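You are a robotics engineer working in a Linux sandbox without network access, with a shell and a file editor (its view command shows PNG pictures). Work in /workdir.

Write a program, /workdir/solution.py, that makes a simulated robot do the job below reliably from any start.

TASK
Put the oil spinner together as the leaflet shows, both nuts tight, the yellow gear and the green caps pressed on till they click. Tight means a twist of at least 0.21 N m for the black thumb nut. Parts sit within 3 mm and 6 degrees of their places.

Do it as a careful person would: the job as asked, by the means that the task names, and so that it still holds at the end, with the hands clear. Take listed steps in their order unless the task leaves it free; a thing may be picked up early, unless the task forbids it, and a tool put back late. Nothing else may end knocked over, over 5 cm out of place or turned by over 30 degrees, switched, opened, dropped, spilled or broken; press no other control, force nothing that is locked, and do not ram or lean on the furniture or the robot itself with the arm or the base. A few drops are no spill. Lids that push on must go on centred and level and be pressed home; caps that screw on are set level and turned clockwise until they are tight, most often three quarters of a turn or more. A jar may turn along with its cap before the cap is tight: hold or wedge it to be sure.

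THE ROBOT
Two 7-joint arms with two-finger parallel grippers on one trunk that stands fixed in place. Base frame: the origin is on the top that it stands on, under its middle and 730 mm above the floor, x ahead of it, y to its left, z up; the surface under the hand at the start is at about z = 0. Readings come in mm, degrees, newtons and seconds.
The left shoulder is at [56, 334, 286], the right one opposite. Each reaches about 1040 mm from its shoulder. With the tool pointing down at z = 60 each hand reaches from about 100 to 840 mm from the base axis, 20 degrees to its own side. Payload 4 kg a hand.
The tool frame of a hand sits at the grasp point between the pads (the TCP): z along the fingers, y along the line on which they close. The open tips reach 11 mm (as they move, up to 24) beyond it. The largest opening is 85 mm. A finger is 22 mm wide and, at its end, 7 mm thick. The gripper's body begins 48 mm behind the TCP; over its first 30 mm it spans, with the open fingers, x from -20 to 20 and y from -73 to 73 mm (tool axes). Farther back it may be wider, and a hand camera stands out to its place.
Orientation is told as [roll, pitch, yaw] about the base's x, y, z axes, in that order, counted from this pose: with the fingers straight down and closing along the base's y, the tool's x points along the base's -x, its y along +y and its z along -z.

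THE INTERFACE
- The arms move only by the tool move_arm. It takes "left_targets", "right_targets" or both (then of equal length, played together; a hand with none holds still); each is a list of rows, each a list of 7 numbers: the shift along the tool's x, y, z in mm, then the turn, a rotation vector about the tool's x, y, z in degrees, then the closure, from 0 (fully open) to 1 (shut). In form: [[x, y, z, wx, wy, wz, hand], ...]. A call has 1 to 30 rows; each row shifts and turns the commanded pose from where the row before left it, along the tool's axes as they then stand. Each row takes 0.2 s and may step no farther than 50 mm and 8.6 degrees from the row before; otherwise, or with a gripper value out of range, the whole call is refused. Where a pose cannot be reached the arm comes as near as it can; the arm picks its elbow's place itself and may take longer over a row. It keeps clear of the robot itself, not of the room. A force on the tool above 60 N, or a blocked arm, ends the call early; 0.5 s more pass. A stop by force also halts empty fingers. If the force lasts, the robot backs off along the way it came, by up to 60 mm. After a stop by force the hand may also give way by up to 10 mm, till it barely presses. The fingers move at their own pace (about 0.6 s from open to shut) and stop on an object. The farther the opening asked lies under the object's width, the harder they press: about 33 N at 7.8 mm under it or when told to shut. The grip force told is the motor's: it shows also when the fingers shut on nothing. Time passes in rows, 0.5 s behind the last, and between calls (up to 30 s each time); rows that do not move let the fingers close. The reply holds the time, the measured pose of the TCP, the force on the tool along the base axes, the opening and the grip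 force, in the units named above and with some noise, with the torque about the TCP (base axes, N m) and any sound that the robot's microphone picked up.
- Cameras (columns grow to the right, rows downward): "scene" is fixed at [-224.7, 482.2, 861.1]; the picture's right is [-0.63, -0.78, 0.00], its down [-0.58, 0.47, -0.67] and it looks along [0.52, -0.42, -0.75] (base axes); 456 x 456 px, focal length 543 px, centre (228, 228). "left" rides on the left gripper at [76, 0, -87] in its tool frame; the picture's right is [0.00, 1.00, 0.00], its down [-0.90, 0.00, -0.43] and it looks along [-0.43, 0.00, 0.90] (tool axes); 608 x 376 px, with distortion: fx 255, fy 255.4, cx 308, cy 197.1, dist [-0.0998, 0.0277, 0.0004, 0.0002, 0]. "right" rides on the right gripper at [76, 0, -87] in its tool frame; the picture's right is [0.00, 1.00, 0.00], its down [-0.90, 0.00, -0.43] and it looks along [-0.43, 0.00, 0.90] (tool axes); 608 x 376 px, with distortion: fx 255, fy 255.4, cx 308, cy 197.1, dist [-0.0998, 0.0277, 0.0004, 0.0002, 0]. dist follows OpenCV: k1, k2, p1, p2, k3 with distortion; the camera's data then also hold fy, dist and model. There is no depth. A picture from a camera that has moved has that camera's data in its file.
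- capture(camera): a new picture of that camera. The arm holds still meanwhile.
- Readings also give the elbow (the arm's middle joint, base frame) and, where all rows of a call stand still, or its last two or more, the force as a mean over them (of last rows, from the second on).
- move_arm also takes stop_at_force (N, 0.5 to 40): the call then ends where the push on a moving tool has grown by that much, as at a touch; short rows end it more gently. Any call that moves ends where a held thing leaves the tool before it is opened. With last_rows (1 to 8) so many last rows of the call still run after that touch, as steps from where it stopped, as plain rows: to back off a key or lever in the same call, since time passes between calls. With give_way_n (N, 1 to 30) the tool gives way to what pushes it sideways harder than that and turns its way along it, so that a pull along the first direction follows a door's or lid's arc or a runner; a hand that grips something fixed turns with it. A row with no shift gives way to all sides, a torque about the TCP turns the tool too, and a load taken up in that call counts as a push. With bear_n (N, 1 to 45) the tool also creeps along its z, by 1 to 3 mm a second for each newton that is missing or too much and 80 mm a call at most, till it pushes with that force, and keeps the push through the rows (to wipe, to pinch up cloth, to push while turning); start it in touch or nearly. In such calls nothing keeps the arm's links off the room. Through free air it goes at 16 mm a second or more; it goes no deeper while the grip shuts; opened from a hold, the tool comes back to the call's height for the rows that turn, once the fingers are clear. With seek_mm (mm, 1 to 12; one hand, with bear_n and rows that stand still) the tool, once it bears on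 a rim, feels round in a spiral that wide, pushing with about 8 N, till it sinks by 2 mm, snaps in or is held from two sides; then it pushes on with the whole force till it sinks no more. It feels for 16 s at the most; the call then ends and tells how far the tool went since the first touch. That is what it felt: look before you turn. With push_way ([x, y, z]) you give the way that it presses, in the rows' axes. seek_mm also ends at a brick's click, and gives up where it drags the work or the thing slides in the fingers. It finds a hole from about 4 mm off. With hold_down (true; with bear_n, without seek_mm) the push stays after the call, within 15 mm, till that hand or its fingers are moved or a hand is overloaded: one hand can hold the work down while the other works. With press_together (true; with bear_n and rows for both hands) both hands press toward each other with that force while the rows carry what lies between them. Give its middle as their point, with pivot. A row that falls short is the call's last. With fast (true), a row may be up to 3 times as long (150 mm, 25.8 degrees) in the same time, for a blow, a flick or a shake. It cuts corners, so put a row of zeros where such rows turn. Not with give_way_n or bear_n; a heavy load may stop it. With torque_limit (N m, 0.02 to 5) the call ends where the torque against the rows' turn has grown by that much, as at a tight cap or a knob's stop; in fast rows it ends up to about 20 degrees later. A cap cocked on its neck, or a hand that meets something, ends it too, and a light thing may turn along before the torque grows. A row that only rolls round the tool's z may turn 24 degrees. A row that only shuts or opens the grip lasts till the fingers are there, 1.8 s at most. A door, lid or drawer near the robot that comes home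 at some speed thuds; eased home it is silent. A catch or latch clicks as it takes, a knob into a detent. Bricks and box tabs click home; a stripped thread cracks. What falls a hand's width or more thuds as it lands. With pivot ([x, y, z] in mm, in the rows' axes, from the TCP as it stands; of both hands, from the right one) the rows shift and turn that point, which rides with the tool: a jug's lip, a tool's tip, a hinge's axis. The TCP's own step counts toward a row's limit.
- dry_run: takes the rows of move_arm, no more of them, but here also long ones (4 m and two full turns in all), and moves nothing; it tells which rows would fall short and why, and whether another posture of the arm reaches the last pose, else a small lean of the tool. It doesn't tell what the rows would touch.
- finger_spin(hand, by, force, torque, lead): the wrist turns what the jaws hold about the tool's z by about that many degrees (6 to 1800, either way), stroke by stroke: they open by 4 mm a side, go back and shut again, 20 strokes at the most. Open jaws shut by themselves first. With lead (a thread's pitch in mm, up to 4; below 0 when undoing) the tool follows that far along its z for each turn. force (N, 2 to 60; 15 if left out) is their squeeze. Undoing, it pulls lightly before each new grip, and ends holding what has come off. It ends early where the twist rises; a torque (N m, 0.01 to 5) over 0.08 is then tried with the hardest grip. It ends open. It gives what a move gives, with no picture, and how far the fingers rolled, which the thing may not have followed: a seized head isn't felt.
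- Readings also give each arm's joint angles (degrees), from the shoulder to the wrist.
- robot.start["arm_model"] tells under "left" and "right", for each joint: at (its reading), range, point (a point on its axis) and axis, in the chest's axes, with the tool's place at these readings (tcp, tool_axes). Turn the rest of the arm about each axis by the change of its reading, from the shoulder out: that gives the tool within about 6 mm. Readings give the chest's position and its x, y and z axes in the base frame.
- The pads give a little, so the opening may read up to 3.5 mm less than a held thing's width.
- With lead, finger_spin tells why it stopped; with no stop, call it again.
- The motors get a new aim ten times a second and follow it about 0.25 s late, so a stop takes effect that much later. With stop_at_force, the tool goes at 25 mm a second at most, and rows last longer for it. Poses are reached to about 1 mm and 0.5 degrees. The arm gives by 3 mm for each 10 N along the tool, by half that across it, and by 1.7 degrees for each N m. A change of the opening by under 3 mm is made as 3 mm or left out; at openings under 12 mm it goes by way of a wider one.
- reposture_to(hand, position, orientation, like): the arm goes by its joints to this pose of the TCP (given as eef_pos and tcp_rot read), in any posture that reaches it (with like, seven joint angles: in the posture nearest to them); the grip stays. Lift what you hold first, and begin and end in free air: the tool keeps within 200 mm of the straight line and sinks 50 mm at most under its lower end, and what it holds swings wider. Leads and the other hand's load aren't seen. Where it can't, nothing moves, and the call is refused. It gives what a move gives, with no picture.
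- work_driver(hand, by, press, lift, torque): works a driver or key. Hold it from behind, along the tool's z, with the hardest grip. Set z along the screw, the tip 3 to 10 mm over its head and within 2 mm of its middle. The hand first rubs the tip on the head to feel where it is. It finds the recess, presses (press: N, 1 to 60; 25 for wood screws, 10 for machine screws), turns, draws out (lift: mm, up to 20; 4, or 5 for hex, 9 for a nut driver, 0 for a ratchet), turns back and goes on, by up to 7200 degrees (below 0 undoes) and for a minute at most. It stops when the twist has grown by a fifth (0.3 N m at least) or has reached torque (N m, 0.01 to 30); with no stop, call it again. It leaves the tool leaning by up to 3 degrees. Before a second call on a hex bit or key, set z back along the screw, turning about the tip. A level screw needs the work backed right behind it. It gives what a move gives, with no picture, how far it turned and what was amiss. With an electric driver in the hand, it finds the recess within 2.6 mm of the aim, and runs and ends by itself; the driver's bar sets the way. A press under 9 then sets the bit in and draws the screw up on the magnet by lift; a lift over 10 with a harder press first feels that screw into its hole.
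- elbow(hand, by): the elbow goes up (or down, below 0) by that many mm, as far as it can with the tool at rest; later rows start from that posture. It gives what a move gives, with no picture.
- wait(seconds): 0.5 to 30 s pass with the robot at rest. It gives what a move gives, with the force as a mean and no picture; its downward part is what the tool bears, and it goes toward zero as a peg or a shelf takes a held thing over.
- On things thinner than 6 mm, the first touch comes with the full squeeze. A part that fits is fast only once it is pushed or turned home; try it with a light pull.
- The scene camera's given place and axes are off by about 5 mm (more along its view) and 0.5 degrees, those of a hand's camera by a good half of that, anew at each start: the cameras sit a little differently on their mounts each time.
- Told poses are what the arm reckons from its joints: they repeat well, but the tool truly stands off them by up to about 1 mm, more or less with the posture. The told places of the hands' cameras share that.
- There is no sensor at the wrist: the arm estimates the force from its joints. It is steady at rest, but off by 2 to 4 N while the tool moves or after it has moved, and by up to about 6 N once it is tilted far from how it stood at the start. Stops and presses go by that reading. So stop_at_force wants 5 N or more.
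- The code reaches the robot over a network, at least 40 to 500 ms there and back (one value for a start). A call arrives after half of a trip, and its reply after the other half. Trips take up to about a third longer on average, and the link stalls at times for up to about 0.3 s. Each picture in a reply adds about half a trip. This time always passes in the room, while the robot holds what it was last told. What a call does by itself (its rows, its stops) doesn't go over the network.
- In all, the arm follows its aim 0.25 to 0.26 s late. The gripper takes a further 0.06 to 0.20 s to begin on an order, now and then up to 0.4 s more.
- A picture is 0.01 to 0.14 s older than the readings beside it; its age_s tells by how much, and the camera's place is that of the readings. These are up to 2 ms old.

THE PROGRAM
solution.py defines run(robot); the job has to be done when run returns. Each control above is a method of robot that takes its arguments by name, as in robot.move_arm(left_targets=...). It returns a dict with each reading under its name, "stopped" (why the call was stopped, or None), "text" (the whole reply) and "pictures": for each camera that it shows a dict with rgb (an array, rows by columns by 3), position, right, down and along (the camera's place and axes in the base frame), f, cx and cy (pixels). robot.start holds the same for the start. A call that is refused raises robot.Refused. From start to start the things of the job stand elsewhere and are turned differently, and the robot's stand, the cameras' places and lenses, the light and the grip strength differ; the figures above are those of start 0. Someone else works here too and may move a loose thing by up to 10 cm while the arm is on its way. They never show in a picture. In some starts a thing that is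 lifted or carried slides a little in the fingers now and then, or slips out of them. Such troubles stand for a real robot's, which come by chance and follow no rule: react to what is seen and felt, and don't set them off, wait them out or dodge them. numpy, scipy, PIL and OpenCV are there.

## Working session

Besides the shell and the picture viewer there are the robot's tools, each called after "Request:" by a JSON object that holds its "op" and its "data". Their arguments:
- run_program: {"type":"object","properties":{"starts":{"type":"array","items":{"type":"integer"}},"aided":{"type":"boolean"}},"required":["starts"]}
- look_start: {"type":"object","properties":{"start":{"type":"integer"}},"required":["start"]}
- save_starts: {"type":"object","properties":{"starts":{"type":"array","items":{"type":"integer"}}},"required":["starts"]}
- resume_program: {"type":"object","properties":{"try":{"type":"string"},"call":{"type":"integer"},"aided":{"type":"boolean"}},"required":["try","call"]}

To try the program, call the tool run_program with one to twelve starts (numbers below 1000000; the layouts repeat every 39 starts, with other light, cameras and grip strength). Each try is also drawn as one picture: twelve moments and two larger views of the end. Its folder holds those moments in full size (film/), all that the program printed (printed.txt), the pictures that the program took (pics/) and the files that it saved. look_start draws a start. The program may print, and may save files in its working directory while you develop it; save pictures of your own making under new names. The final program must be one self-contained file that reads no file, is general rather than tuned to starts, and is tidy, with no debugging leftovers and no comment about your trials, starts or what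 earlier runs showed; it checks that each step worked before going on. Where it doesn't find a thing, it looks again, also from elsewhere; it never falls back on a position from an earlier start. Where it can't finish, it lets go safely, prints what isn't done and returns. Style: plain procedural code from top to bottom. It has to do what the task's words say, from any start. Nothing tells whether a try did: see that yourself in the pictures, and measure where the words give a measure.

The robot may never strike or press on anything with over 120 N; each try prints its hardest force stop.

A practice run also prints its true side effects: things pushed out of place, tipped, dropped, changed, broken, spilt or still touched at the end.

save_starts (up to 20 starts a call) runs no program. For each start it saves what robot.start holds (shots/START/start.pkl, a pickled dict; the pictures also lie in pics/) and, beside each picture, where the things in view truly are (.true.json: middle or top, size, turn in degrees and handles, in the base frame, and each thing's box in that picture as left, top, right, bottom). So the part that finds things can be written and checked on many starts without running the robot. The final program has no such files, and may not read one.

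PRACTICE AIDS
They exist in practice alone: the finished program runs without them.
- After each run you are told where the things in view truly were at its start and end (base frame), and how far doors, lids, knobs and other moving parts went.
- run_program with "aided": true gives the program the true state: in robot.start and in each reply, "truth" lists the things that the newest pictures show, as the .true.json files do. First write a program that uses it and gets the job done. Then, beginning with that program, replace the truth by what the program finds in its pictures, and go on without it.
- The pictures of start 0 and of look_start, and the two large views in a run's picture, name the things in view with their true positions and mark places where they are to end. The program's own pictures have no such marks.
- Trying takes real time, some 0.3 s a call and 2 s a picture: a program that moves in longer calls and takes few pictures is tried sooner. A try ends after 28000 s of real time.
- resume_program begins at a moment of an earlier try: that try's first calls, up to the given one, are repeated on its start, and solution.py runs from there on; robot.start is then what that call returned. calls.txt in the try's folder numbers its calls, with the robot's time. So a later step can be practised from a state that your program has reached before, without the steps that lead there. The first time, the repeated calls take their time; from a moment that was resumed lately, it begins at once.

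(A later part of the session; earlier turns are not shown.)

```bash
cd /workdir && cat src/p2_see.py src/p3_find.py
```

```text
# ---------------------------------------------------------------- pictures, and fitting a part's edges to them

FIXED, FREE = 1e-3, 30.0
ON_LEVEL = np.array([FREE, FREE, FIXED, FIXED, FIXED, FREE])    # how far x, y, z and the three turns may change
MOUNT_SPREAD = np.array([2.5, 2.5, 3.0, 0.4, 0.4, 0.4])


def make_view(camera, picture):
    """A picture with its camera's data; a hand's camera is placed by the hand's reading."""
    image = picture["rgb"].astype(np.float32)
    view = dict(camera=camera, image=cv2.GaussianBlur(image, (0, 0), 0.6), rgb=image,
                told=make_pose(picture["position"], Rotation.from_matrix(
                    np.array([picture["right"], picture["down"], picture["along"]]).T).as_matrix()),
                focal=np.array([picture["f"], picture.get("fy", picture["f"])]),
                centre=np.array([picture["cx"], picture["cy"]]), dist=picture.get("dist", np.zeros(5)))
    if camera in HANDS:
        view.update(tool=tool(camera), opening=opening(camera))
    return view


def look(camera):
    return make_view(camera, command("capture", camera=camera)["pictures"][camera])


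def nudge(change):
    return make_pose(change[:3], Rotation.from_rotvec(change[3:], degrees=True).as_matrix())


def eye_pose(view):
    return view["told"] @ nudge(state[view["camera"]]["mount"]) if view["camera"] in HANDS else view["told"]


def project(view, points):
    """Pixels of points in the base frame; those behind or far beside the camera land outside the picture."""
    eye = eye_pose(view)
    local = (points - eye[:3, 3]) @ eye[:3, :3]
    x, y = np.moveaxis(np.clip(local[..., :2] / np.maximum(local[..., 2:], 1.0), -2.2, 2.2), -1, 0)
    k1, k2, p1, p2, k3 = view["dist"]
    r2 = x * x + y * y
    scale = 1 + r2 * (k1 + r2 * (k2 + r2 * k3))
    bent = np.stack([x * scale + 2 * p1 * x * y + p2 * (r2 + 2 * x * x),
                     y * scale + p1 * (r2 + 2 * y * y) + 2 * p2 * x * y], -1)
    return bent * view["focal"] + view["centre"]


def in_picture(view, pixels, border=2.0):
    size = np.array(view["image"].shape[1::-1])
    return ((pixels >= border) & (pixels <= size - 1 - border)).all(-1)


def sample(image, pixels):
    flat = pixels.reshape(-1, pixels.shape[-2], 2).astype(np.float32)
    values = cv2.remap(image, flat[..., 0], flat[..., 1], cv2.INTER_LINEAR, borderMode=cv2.BORDER_REPLICATE)
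    return values.reshape(pixels.shape[:-1] + image.shape[2:])


def crosses_box(points, eye, low, high):
    """Whether the lines of sight from the points to the eye pass through a box."""
    ray = eye - points
    ray = np.where(abs(ray) < 1e-9, 1e-9, ray)
    a, b = (low - points) / ray, (high - points) / ray
    return np.maximum(np.minimum(a, b).max(-1), 0) < np.minimum(np.maximum(a, b).min(-1), 1)


def hidden_by(solids, pose, points, eye, grow):
    """Which points some solids, grown by so much, hide from the eye."""
    inverse = np.linalg.inv(pose)
    points, eye = carry(inverse, points), carry(inverse, eye)
    hidden = np.zeros(len(points), bool)
    for solid in solids:
        extra = grow - (0.45 * solid["bevel"] if grow < 0 else 0)
        z0, z1 = solid["z0"] - extra, solid["z1"] + extra
        if "half" in solid:
            x, y = np.array(solid["half"]) + extra
            hidden |= crosses_box(points, eye, np.array([-x, -y, z0]), np.array([x, y, z1]))
        elif solid["z1"] > solid["z0"]:
            start, ray = points - [solid["x"], 0, 0], eye - points
            rise = np.where(abs(ray[:, 2]) < 1e-9, 1e-9, ray[:, 2])
            a, b = np.sort(np.clip([(z0 - start[:, 2]) / rise, (z1 - start[:, 2]) / rise], 0, 1), axis=0)
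            nearest = np.clip(-(start * ray)[:, :2].sum(1) / ((ray[:, :2] ** 2).sum(1) + 1e-9), a, b)
            radii = [np.linalg.norm((start + t[:, None] * ray)[:, :2], axis=1) for t in (nearest, a, b)]
            hidden |= (b > a) & (radii[0] < solid["r"] + extra) & (np.maximum(*radii[1:]) > solid["bore"] - extra)
    return hidden


def hidden_by_hand(view, points):
    if "tool" not in view:
        return np.zeros(len(points), bool)
    inverse = np.linalg.inv(view["tool"])
    boxes = hand_blocks(view["opening"])
    boxes = boxes[boxes[:, 1, 0] < 30]
    return crosses_box(carry(inverse, points)[:, None], carry(inverse, eye_pose(view)[:3, 3]),
                       boxes[:, 0] - 1.5, boxes[:, 1] + 1.5).any(1)


def robot_feet():
    return [0 * UP] + [state[hand]["shoulder"] * [1, 1, 0] for hand in HANDS]


def hidden_by_robot(view, points):
    hidden = hidden_by_hand(view, points)
    for foot, height in zip(robot_feet(), (150, 330, 330)):
        hidden |= hidden_by([cylinder(50, 0, height)], make_pose(foot), points, eye_pose(view)[:3, 3], 0)
    return hidden


def edge_points(kind, eye, every):
    """Points on a part's clearest edges, or on every one, as seen from the eye in its own frame; their directions."""
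    edges = []    # points, the normals of the two faces that meet there, the bevel between them
    for solid in SHAPES[kind]:
        z0, z1, bevel = solid["z0"], solid["z1"], solid["bevel"]
        if "half" in solid:
            for axis, sign in ((0, 1), (0, -1), (1, 1), (1, -1)):
                out, along = sign * np.eye(3)[axis], np.eye(3)[1 - axis]
                span = solid["half"][1 - axis] - bevel - 2
                line = out * solid["half"][axis] + np.linspace(-span, span, int(8 + span / 4))[:, None] * along
                edges += [(line + z1 * UP, out, UP, bevel), (line + z0 * UP, out, -UP, 0.0)][:1 + (bevel > 0)]
            continue
        centre = np.array([solid["x"], 0, 0])
        around = np.linspace(0, 2 * np.pi, int(16 + 1.2 * solid["r"]), endpoint=False)
        out = np.stack([np.cos(around), np.sin(around), 0 * around], 1)
        rims = dict(top=(solid["r"], z1, out, UP, bevel), foot=(solid["r"], z0, out, -UP, 0.0),
                    hole=(solid["r"], z1, -out, UP, 0.0), mouth=(solid["r"], z0, -out, -UP, 0.0),
                    bore=(solid["bore"], z1, -out, UP, 0.0))
        for name in sorted({*solid["edges"], *(["top", "foot", "side"] if every and z1 > z0 + 3 else [])}):
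            if name in rims:
                radius, z, *faces = rims[name]
                edges.append((centre + radius * out + z * UP, *faces))
            elif np.hypot(*(eye - centre)[:2]) > 1.5 * solid["r"]:
                bearing = np.arctan2(*(eye - centre)[1::-1])
                spread = np.arccos(solid["r"] / np.hypot(*(eye - centre)[:2]))
                levels = np.linspace(z0 + 2, z1 - bevel - 2, int(3 + (z1 - z0) / 8))[:, None] * UP
                for angle in (bearing - spread, bearing + spread):
                    normal = np.array([np.cos(angle), np.sin(angle), 0])
                    edges.append((centre + solid["r"] * normal + levels, normal, np.cross(UP, normal), -1.0))
    points, first, second = (np.vstack([np.broadcast_to(edge[i], edge[0].shape) for edge in edges]) for i in range(3))
    bevel = np.concatenate([np.full(len(edge[0]), edge[3]) for edge in edges])
    sight, tangents = unit(eye - points), np.cross(first, second)
    facing = np.stack([(first * sight).sum(1), (second * sight).sum(1)]) > 0
    across = unit(np.cross(tangents, sight))
    across *= np.sign((across * (first + second)).sum(1, keepdims=True))
    points = points + np.maximum(bevel, 0)[:, None] * (across - first - second)
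    seen = (bevel < 0) | (facing[0] != facing[1]) | (facing.all(0) & (bevel < 0.5))
    return points[seen], tangents[seen]


def scan_edges(view, thing, reach):
    """The picture's contrast across each visible edge point of a part, within reach pixels of it."""
    pose, eye = thing["pose"], eye_pose(view)[:3, 3]
    points, tangents = edge_points(thing["kind"], carry(np.linalg.inv(pose), eye), "trial" in thing or fallen(pose))
    points, tangents = carry(pose, points), tangents @ pose[:3, :3].T
    pixels = project(view, points)
    seen = in_picture(view, pixels, 5) & ~hidden_by(SHAPES[thing["kind"]], pose, points, eye, -0.3)
    seen &= ~hidden_by_hand(view, points)
    for near in things:
        if near is not thing and not near["lost"] and seen.any():
            seen &= ~hidden_by(SHAPES[near["kind"]], near["pose"], points + 0.5 * UP, eye, 0.3)
    points, tangents, pixels = points[seen], tangents[seen], pixels[seen]
    if len(points) < 4:
        return None
    slopes = np.stack([project(view, points + 0.1 * axis) - pixels for axis in np.eye(3)], -1) / 0.1
    along = unit((slopes @ tangents[..., None])[..., 0])
    across = along[:, ::-1] * [1, -1]
    offsets = np.arange(-reach - 0.5, reach + 0.6, 0.5)
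    lines = pixels[:, None] + offsets[:, None] * across[:, None]
    colours = np.mean([sample(view["image"], lines + side * along[:, None]) for side in (-1.5, 0, 1.5)], 0)
    contrast = np.linalg.norm(colours[:, 2:] - colours[:, :-2], axis=-1)
    relative = contrast / (np.linalg.norm(colours[:, 1:-1], axis=-1) + 40)
    pull = (across[:, None] @ slopes)[:, 0]
    per_degree = np.radians(1.0)
    lens = eye_pose(view)[:3, :3]
    return dict(offsets=offsets[1:-1], contrast=contrast, strength=relative / (relative + 0.05), pixels=pixels,
                by_part=np.hstack([pull, per_degree * np.cross(points - pose[:3, 3], pull)]),
                by_mount=-np.hstack([pull @ lens, per_degree * np.cross(points - eye, pull) @ lens]))


def move_thing(thing, change):
    pose = thing["pose"]
    thing["pose"] = make_pose(pose[:3, 3] + change[:3], nudge(change)[:3, :3] @ pose[:3, :3])


def search_fit(views, thing, within, axes=np.eye(3)[:2]):
    """Shifts a part along two axes, and turns it if it is long, to where its edges meet most contrast."""
    scans = [scan for scan in (scan_edges(view, thing, int(2.4 * within) + 2) for view in views) if scan]
    if not scans:
        return
    steps = np.linspace(-within, within, 2 * int(min(within * 1.5, 16)) + 1)
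    turns = np.linspace(-within, within, 11) / 4 if thing["kind"] in ("base", "bridge") else [0.0]
    a, b, spin = (grid.reshape(-1, 1) for grid in np.meshgrid(steps, steps, turns))
    changes = np.hstack([a * axes[0] + b * axes[1], 0 * spin, 0 * spin, spin]).astype(np.float32)
    score = 0
    for scan in scans:
        some = slice(None, None, 1 + len(scan["pixels"]) // 120)
        strength = scan["strength"][some]
        index = np.round((changes @ scan["by_part"][some].T.astype(np.float32) - scan["offsets"][0]) * 2).astype(int)
        score = score + strength[np.arange(len(strength)), np.clip(index, 0, strength.shape[1] - 1)].sum(1)
    move_thing(thing, changes[np.argmax(score * (1 - 0.05 * np.hypot(a, b)[:, 0] / within))].astype(float))


def nearest_edges(scan, width):
    """For each edge point: how many pixels away the likeliest edge lies, and how clear it is."""
    contrast, offsets = scan["contrast"], scan["offsets"]
    peaks = (contrast[:, 1:-1] >= contrast[:, :-2]) & (contrast[:, 1:-1] > contrast[:, 2:])
    merit = peaks * scan["strength"][:, 1:-1] * np.exp(-0.5 * (offsets[1:-1] / width) ** 2)
    index, rows = merit.argmax(1) + 1, np.arange(len(contrast))
    left, middle, right = (contrast[rows, index + k] for k in (-1, 0, 1))
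    fine = np.clip(0.5 * (right - left) / np.maximum(2 * middle - left - right, 1e-6), -1, 1)
    return offsets[index] + 0.5 * fine, scan["strength"][rows, index] * peaks.any(1)


def refine_fit(views, group, spread=ON_LEVEL, axes=np.eye(3), hand=None, widths=(2.5, 1.5, 1.0, 1.0)):
    """Least squares of the parts' poses, and of the hand's camera mount if a hand is named.

    The spread tells how far a part may shift along and turn about the axes. Each part gets its support:
    about 0.6 where clear edges lie all along its outline, 0.2 on bare table; its evidence also grows with their length.
    """
    total = np.zeros(6 * len(group) + 6)
    both = np.kron(np.eye(2), axes)
    prior = block_diag(*[both / np.square(spread) @ both.T] * len(group),
                       np.diag((MOUNT_SPREAD if hand else np.full(6, FIXED)) ** -2.0))
    for width in widths:
        rows, misses, weights = [np.zeros((0, len(total)))], [np.zeros(0)], [np.zeros(0)]
        for number, thing in enumerate(group):
            supports = [np.zeros(0)]
            for view in views:
                scan = scan_edges(view, thing, int(2 * width) + 1)
                if scan:
                    miss, clear = nearest_edges(scan, width)
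                    row = np.zeros((len(miss), len(total)))
                    row[:, 6 * number:6 * number + 6], row[:, -6:] = scan["by_part"], scan["by_mount"]
                    rows.append(row), misses.append(miss), weights.append(clear ** 2)
                    supports.append(clear * np.exp(-0.5 * (miss / 1.2) ** 2))
            supports = np.concatenate(supports)
            thing.update(support=supports.sum() / max(len(supports), 12), evidence=(supports - 0.43).sum())
        rows, misses, weights = np.vstack(rows), np.concatenate(misses), np.concatenate(weights)
        total[-6:] = state[hand]["mount"] if hand else 0
        change = np.zeros(len(total))
        for _ in range(4):
            robust = weights / (1 + ((misses - rows @ change) / (0.5 * width)) ** 2)
            change = np.linalg.solve(rows.T * robust @ rows + prior, rows.T @ (robust * misses) - prior @ total)
        total += change
        for number, thing in enumerate(group):
            move_thing(thing, change[6 * number:6 * number + 6])
        if hand:
            state[hand]["mount"] = total[-6:].copy()


# ---------------------------------------------------------------- finding parts in pictures

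# Colours as logarithms relative to the table's: lightness, red over green, green over blue; then their spreads.
COLOURS = dict(
    table=((-0.03, 0.0, 0.0), (0.33, 0.06, 0.085)), blue=((0.3, -0.62, -0.38), (0.6, 0.22, 0.14)),
    red=((0.1, 0.48, -0.04), (0.4, 0.18, 0.15)), orange=((0.35, 0.24, 0.44), (0.4, 0.17, 0.32)),
    yellow=((0.3, -0.09, 0.6), (0.5, 0.15, 0.42)), green=((0.15, -0.66, 0.3), (0.5, 0.26, 0.24)),
    black=((-0.45, -0.21, -0.17), (0.55, 0.08, 0.11)), white=((0.8, -0.22, -0.16), (0.42, 0.09, 0.11)),
    steel=((0.4, -0.22, -0.19), (0.9, 0.09, 0.13)))

# How a part looks from above: its colour, the height of that face, its half length and half width or its radii.
FACES = dict(base=("blue", 14, 138, 54), bridge=("blue", 12, 137, 16), lid=("white", 9, 72, 18),
             basket=("steel", 46, 55, 0), tub=("steel", 74, 70, 0), pad=("red", 10, 28, 11),
             crank=("orange", 12, 32, 0), white=("white", 12, 18, 4), bush=("yellow", 9, 11, 4),
             yellow=("yellow", 14, 11, 0), nut=("black", 14, 14, 0), cap=("green", 12, 8, 0))
LONG = ("base", "bridge")
LARGE = LONG + ("tub", "basket", "lid")


def tints(logs):
    return logs @ np.array([[1 / 3, 1, 0], [1 / 3, -1, 1], [1 / 3, 0, -1]], np.float32)


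def table_colour(view):
    """The commonest colour, as logarithms, where a picture shows known table or the table before the shoulders."""
    points = map_points(0, 5)
    known = state["table"][2::5, 2::5].copy()
    for hand in HANDS:
        known |= np.linalg.norm(points - ready_pose(hand, 0)[:3, 3] * [0.7, 1, 0], axis=-1) < 190
    points = points[known & in_picture(view, project(view, points))]
    points = points[~hidden_by_robot(view, points)]
    if len(points) < 50:
        return np.log([115.0, 95.0, 80.0])
    logs = np.log(sample(view["image"], project(view, points)[None])[0] + 8)
    colour = np.median(logs[tints(logs)[:, 1] >= np.percentile(tints(logs)[:, 1], 40)], 0)
    for _ in range(4):
        weight = np.exp(-0.5 * ((tints(logs - colour) / [0.35, 0.07, 0.07]) ** 2).sum(1))
        colour = weight @ logs / weight.sum()
    return colour


def relative_tints(view):
    """A picture's tints relative to the table's nearby, which is followed through the changing light."""
    whole = tints(np.log(view["image"] + 8))
    small = cv2.resize(whole, None, fx=0.25, fy=0.25, interpolation=cv2.INTER_AREA)
    mean = field = tints(table_colour(view)).astype(np.float32)
    for _ in range(8):
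        table = (((small - field) / [0.4, 0.055, 0.08]) ** 2).sum(-1) < 2.3
        table = cv2.erode(table.astype(np.float32), np.ones((3, 3)))[..., None]
        field = (cv2.GaussianBlur(small * table, (0, 0), 6) + 0.002 * mean) / (
            cv2.GaussianBlur(table, (0, 0), 6)[..., None] + 0.002)
    return whole - cv2.resize(field, whole.shape[1::-1])


def likeness(view, colour):
    """For each pixel, from 0 to 1, how well it matches a colour; in glaring light a colour may fade toward white."""
    if "tints" not in view:
        view["tints"] = relative_tints(view)
    if colour not in view:
        middle, spread = np.array(COLOURS[colour], np.float32)
        glare = np.clip((view["image"].max(-1, keepdims=True) - 215) / 25, 0, 1)
        to_white = (COLOURS["white"][0] - middle) * [0, 1, 1] * (colour != "table")
        miss = np.min([(((view["tints"] - middle - fade * to_white) / spread / (1 - fade * [0, 0.6, 0.6])) ** 2).sum(-1)
                       for fade in (0 * glare, 0.3 * glare, 0.6 * glare)], 0)
        view[colour] = (1 / (1 + miss ** 3 / 12)).astype(np.float32)
        if colour != "table":
            view[colour] *= 1 - likeness(view, "table")
    return view[colour]


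def likeness_in_any_light(view, colour):
    """The same in deep shade or full glare: a strong colour's hue matches it, however dark or bright it is."""
    white, brightest = np.array(COLOURS["white"][0][1:]), view["image"].max(-1)
    match = np.maximum(likeness(view, colour), brightest < 30 if colour == "black" else brightest > 248)
    if colour in ("black", "white"):
        return match
    ratio = (view["tints"][..., 1:] - white) @ [1, 1j] / ((COLOURS[colour][0][1:] - white) @ [1, 1j])
    return np.maximum(match, (ratio.real > 0.55) & (abs(np.angle(ratio, deg=True)) < 28))


def map_points(z, step=1):
    """The middles of the map's cells, or of blocks of them, at a height."""
    x, y = (low + CELL * (np.arange(size // step) * step + (step - 1) / 2) for low, size in zip(MAP_LOW, MAP_SIZE))
    return np.stack(np.broadcast_arrays(x[:, None], y, z), -1)


def from_above(view, colour, z):
    """A picture's likeness to a colour, laid on the map at a height, and how well each cell is seen."""
    points, eye = map_points(z, 5), eye_pose(view)[:3, 3]
    pixels = project(view, points)
    slant = np.linalg.norm(points[..., :2] - eye[:2], axis=-1) / (eye[2] - z)
    seen = in_picture(view, pixels, 6) & (slant < 1.5)
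    seen[seen] = ~hidden_by_robot(view, points[seen])
    weight = cv2.erode(seen.astype(np.float32), np.ones((3, 3))) * np.exp(-(slant / 0.7) ** 2).astype(np.float32)
    return sample(likeness(view, colour), cv2.resize(pixels, MAP_SIZE[::-1])), cv2.resize(weight, MAP_SIZE[::-1])


def colour_map(views, colour, z):
    layers = np.array([from_above(view, colour, z) for view in views])
    return (layers[:, 0] * layers[:, 1]).sum(0) / (layers[:, 1].sum(0) + 0.002)


def templates(kind, yaw, cell):
    """Averaging kernels for a part's face and for a band around it."""
    _, _, outer, second = FACES[kind]
    span = np.arange(-int((outer + 22) / cell), int((outer + 22) / cell) + 1) * cell
    x, y = np.tensordot(turn("z", -yaw)[:2, :2], np.meshgrid(span, span, indexing="ij"), 1)
    out = np.maximum(abs(x) - outer, abs(y) - second) if kind in LONG else np.hypot(x, y) - outer
    face = (out < 0) & (kind in LONG or np.hypot(x, y) >= second)
    return [mask.astype(np.float32) / mask.sum() for mask in (face, (out > 3) & (out < 13))]


def candidates(views, kind, floor, allowed):
    """The few poses on a floor where the pictures' colours suit a part best, each with its match from 0 to 1."""
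    colour, height = FACES[kind][:2]
    step = 2 if kind in LONG else 1
    own, table = (colour_map(views, name, floor + height)[::step, ::step] for name in (colour, "table"))
    around, power = 1 - own, 3
    if floor == 0:
        around, power = around * (0.25 + 0.75 * table), 1
        own = np.maximum(own, 0.3 * (1 - table)) * cv2.dilate(allowed.astype(np.uint8), disc(4))[::step, ::step]
    yaws = range(0, 180, 4) if kind in LONG else [0]
    scores = np.array([cv2.filter2D(own, -1, face) * cv2.filter2D(around, -1, band) ** power
                       for face, band in (templates(kind, yaw, CELL * step) for yaw in yaws)])
    best, found = scores.max(0) * allowed[::step, ::step], []
    while len(found) < 3 and best.max() > 0.12:
        i, j = np.unravel_index(best.argmax(), best.shape)
        x, y = MAP_LOW + CELL * step * np.array([i, j])
        found.append((float(best[i, j]), level_pose(x, y, floor, yaws[scores[:, i, j].argmax()])))
        cv2.circle(best, (int(j), int(i)), int((FACES[kind][2] + 10) / CELL / step), 0, -1)
    return found


def colour_at(views, colour, pose, points, match=likeness):
    """How well points of a part match a colour, on average over the pictures that show them."""
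    points, values = carry(pose, points), [0.0]
    for view in views:
        pixels = project(view, points)
        seen = in_picture(view, pixels) & ~hidden_by_hand(view, points)
        values += list(sample(match(view, colour), pixels[None])[0, seen])
    return sum(values) / max(len(values) - 1, 1)


def has_its_colour(views, thing):
    """Whether a part's colour shows where its body should be; steel and the clear lid have none of their own."""
    kind = thing["kind"]
    if kind in LARGE and kind != "bridge":
        return True
    body = SHAPES[kind][0]
    radius = body.get("r") or body["half"][1]
    points = [turn("z", angle) @ [0.7 * radius, 0, (body["z0"] + body["z1"]) / 2] for angle in range(0, 360, 20)]
    return colour_at(views, FACES[kind][0], thing["pose"], points, likeness_in_any_light) > 0.2


def orient(views, thing):
    """Turns a part that is not round so that its spindle, axles or handle lie where the pictures show them."""
    colour, marks = dict(
        base=("blue", [(SPINDLE_X + x, y, z) for x, y, z in ((0, 0, 40), (5, 0, 40), (-5, 0, 40), (0, 0, 30))]),
        bridge=("blue", [(x + aside, 0, z) for x, z in ((SPINDLE_X, 12), (CRANK_X, 15)) for aside in (-2, 0, 2)]),
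        crank=("black", [(HANDLE_X, 0, z) for z in (15, 22, 30, 38)]))[thing["kind"]]
    poses = [thing["pose"] @ level_pose(0, 0, 0, yaw) for yaw in (range(0, 360, 6) if colour == "black" else (0, 180))]
    match = np.array([colour_at(views, colour, pose, marks) for pose in poses])
    if colour == "black":
        match = -sum(np.roll(match, shift) for shift in range(-2, 3))
    thing["pose"] = poses[match.argmin()]


def steepest(views, pose, count=3):
    """The pictures that show a place most nearly from above."""
    point = pose[:3, 3][None] + 10 * UP
    views = [view for view in views if in_picture(view, project(view, point), 12)[0] and not hidden_by_hand(view, point)[0]]
    return sorted(views, key=lambda view: apart(eye_pose(view), pose))[:count]


def shows_hole(view, pose):
    """From 0 to 1, how dark a small part's middle is: that tells the bush from the gear of the same colour."""
    spots = carry(pose, [(0, 0, 11), (7, 0, 11), (-7, 0, 11), (0, 7, 11), (0, -7, 11)])
    middle, *ring = np.log(sample(view["image"], project(view, spots)[None])[0, :, 0] + 8)
    return float(np.clip((np.mean(ring) - middle) / 0.3, 0, 1))


def confirm(views, kind, pose):
    """Fits a part's edges near a pose, in each picture by itself; gives the mean support and pose."""
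    fits = []
    for view in steepest(views, pose):
        thing = dict(kind=kind, pose=pose)
        search_fit([view], thing, 8)
        refine_fit([view], [thing])
        if kind in TURNED:
            orient([view], thing)
            refine_fit([view], [thing])
        if kind in ("bush", "yellow"):
            thing["support"] *= 1 - 0.5 * abs(shows_hole(view, thing["pose"]) - (kind == "bush"))
        fits.append(thing)
    fits = sorted(fits, key=lambda fit: -fit["support"])[:2]
    if not fits:
        return 0.0, pose
    return np.mean([fit["support"] for fit in fits]), make_pose(
        np.mean([fit["pose"][:3, 3] for fit in fits], 0), fits[0]["pose"][:3, :3])


def under_robot():
    mask = np.zeros(MAP_SIZE, np.uint8)
    for foot in robot_feet():
        cv2.circle(mask, [int(index) for index in cells(foot)[::-1]], int(62 / CELL), 1, -1)
    return mask > 0


def floors():
    """The table and the parts' wide flat tops: each height, with the cells where another part's middle may lie."""
    heights = np.where((state["clutter"] < WALL) & ~under_robot(), 0, -1).astype(np.float32)
    for thing in things:
        if not (the("base") if thing["step"] else thing)["lost"]:
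            draw_part(heights, thing["kind"], thing["pose"])
    found, heights = [], np.round(heights)
    for floor in np.unique(heights[heights >= 0]):
        flat = cv2.erode((heights == floor).astype(np.uint8), disc(4))
        _, labels, stats, _ = cv2.connectedComponentsWithStats(flat)
        wide = (stats[:, cv2.CC_STAT_AREA] * CELL ** 2 > 1200)[labels] & (flat > 0)
        if wide.any():
            found.append((float(floor), wide))
    return found


def matches(views, kind, places):
    """The likely poses of a part on some floors, the best first, each with a score from 0 to 1."""
    found = [(match, pose, allowed) for floor, allowed in places for match, pose in candidates(views, kind, floor, allowed)]
    scored = []
    for match, pose, allowed in sorted(found, key=lambda entry: -entry[0])[:5]:
        support, fitted = confirm(views, kind, pose)
        edges = np.clip((support - 0.25) / 0.35, 0, 1) * allowed[cells(fitted[:3, 3])]
        scored.append((match * max(edges, 0.3), fitted if edges > 0.3 else make_pose(pose[:3, 3], fitted[:3, :3])))
    return sorted(scored, key=lambda entry: -entry[0])


def how_it_lies(views, kind, pose):
    """Fits a part to close views of a place: upright, fallen over, or propped on something."""
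    def fit(start, spread):
        trial = dict(kind=kind, pose=start, trial=True)
        search_fit(views, trial, 8)
        refine_fit(views, [trial], spread, widths=(3, 2, 1.5, 1, 1))
        return trial

    def rests(leans):
        return [rest_pose(kind, pose[:3, 3], yaw, lean) for lean in leans for yaw in range(0, 360, 30 if lean < 180 else 360)]

    resting, propped = np.array([FREE, FREE, 1, FIXED, FIXED, FREE]), np.array([FREE, FREE, 6, 8, 8, FREE])
    best = max((fit(start, resting) for start in [pose] + rests(RESTS.get(kind, ()))), key=lambda trial: trial["evidence"])
    if best["support"] < 0.55 and kind != "base":
        starts = [best["pose"]] + ([] if kind in TURNED else rests((15, 35)))
        loose = max((fit(start, propped) for start in starts), key=lambda trial: trial["evidence"])
        best = loose if loose["support"] > best["support"] + 0.08 else best
    found = best["pose"]
    if not fallen(found):
        height = pose[2, 3] if abs(found[2, 3] - pose[2, 3]) < 3 else found[2, 3]
        best["pose"] = level_pose(*found[:2, 3], height, yaw_of(found))
    elif kind not in TURNED:
        downhill = np.degrees(np.arctan2(found[1, 2], found[0, 2]))
        best["pose"] = make_pose(found[:3, 3], turn("z", downhill) @ turn("y", lean_of(found)))
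    return best


def table_outline(bare):
    """The cells within the outline of the larger patches of bare table, and of the hands' ready places."""
    _, labels, stats, _ = cv2.connectedComponentsWithStats(bare.astype(np.uint8))
    areas = stats[:, cv2.CC_STAT_AREA] * (np.arange(len(stats)) > 0)
    room = (areas > 0.25 * areas.max())[labels]
    for _ in range(4):    # the table's edges are straight: what sticks out over them is wall or floor
        room[:int(np.percentile(room.argmax(0)[room.any(0)], 20))] = False
        room = np.rot90(room)
    room = np.ascontiguousarray(room, np.uint8)
    for hand in HANDS:
        cv2.circle(room, [int(index) for index in cells(ready_pose(hand, 0)[:3, 3])[::-1]], int(140 / CELL), 1, -1)
    return cv2.erode(cv2.fillConvexPoly(room, cv2.convexHull(cv2.findNonZero(room)), 1), disc(8)) > 0


def map_clutter(views):
    """Marks the bare table. What else stands on it counts as higher the wider it is; all beyond it as a wall."""
    points = map_points(0, 5)
    votes, seen, ever_bare = np.zeros(MAP_SIZE, np.float32), np.zeros(MAP_SIZE, np.float32), np.zeros(MAP_SIZE, bool)
    for view in views:
        if "bare" not in view:
            match, view["weight"] = from_above(view, "table", 0)
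            bare = cv2.morphologyEx((match > 0.5).astype(np.uint8), cv2.MORPH_CLOSE, disc(2))
            view["bare"] = (cv2.morphologyEx(bare, cv2.MORPH_OPEN, disc(8)) > 0) & (view["weight"] > 0.015)
        behind = np.zeros(points.shape[:2], np.uint8)
        for thing in things:
            near = (view["weight"][2::5, 2::5] > 0) & (np.linalg.norm(points - thing["pose"][:3, 3], axis=-1) < 330)
            behind[near] |= hidden_by(SHAPES[thing["kind"]], thing["pose"], points[near], eye_pose(view)[:3, 3], 12)
        behind = np.kron(behind, np.ones((5, 5), np.uint8)) > 0
        votes += view["weight"] * np.select([view["bare"], behind], [1.0, 0.01], -0.6)
        seen += view["weight"]
        ever_bare |= view["bare"]
    other_things = ((votes <= 0) | (seen < 0.015)) & ~under_robot()
    other_things = cv2.morphologyEx(other_things.astype(np.uint8), cv2.MORPH_OPEN, disc(6))
    inside = cv2.distanceTransform(other_things, cv2.DIST_L2, 5) * CELL
    room = table_outline(ever_bare & (votes > 0))
    state["clutter"] = np.select([~room, inside > 0], [WALL, np.minimum(60 + 1.8 * inside, TALLEST)]).astype(np.float32)
    state["table"] = room & (inside == 0) & ~under_robot()
```

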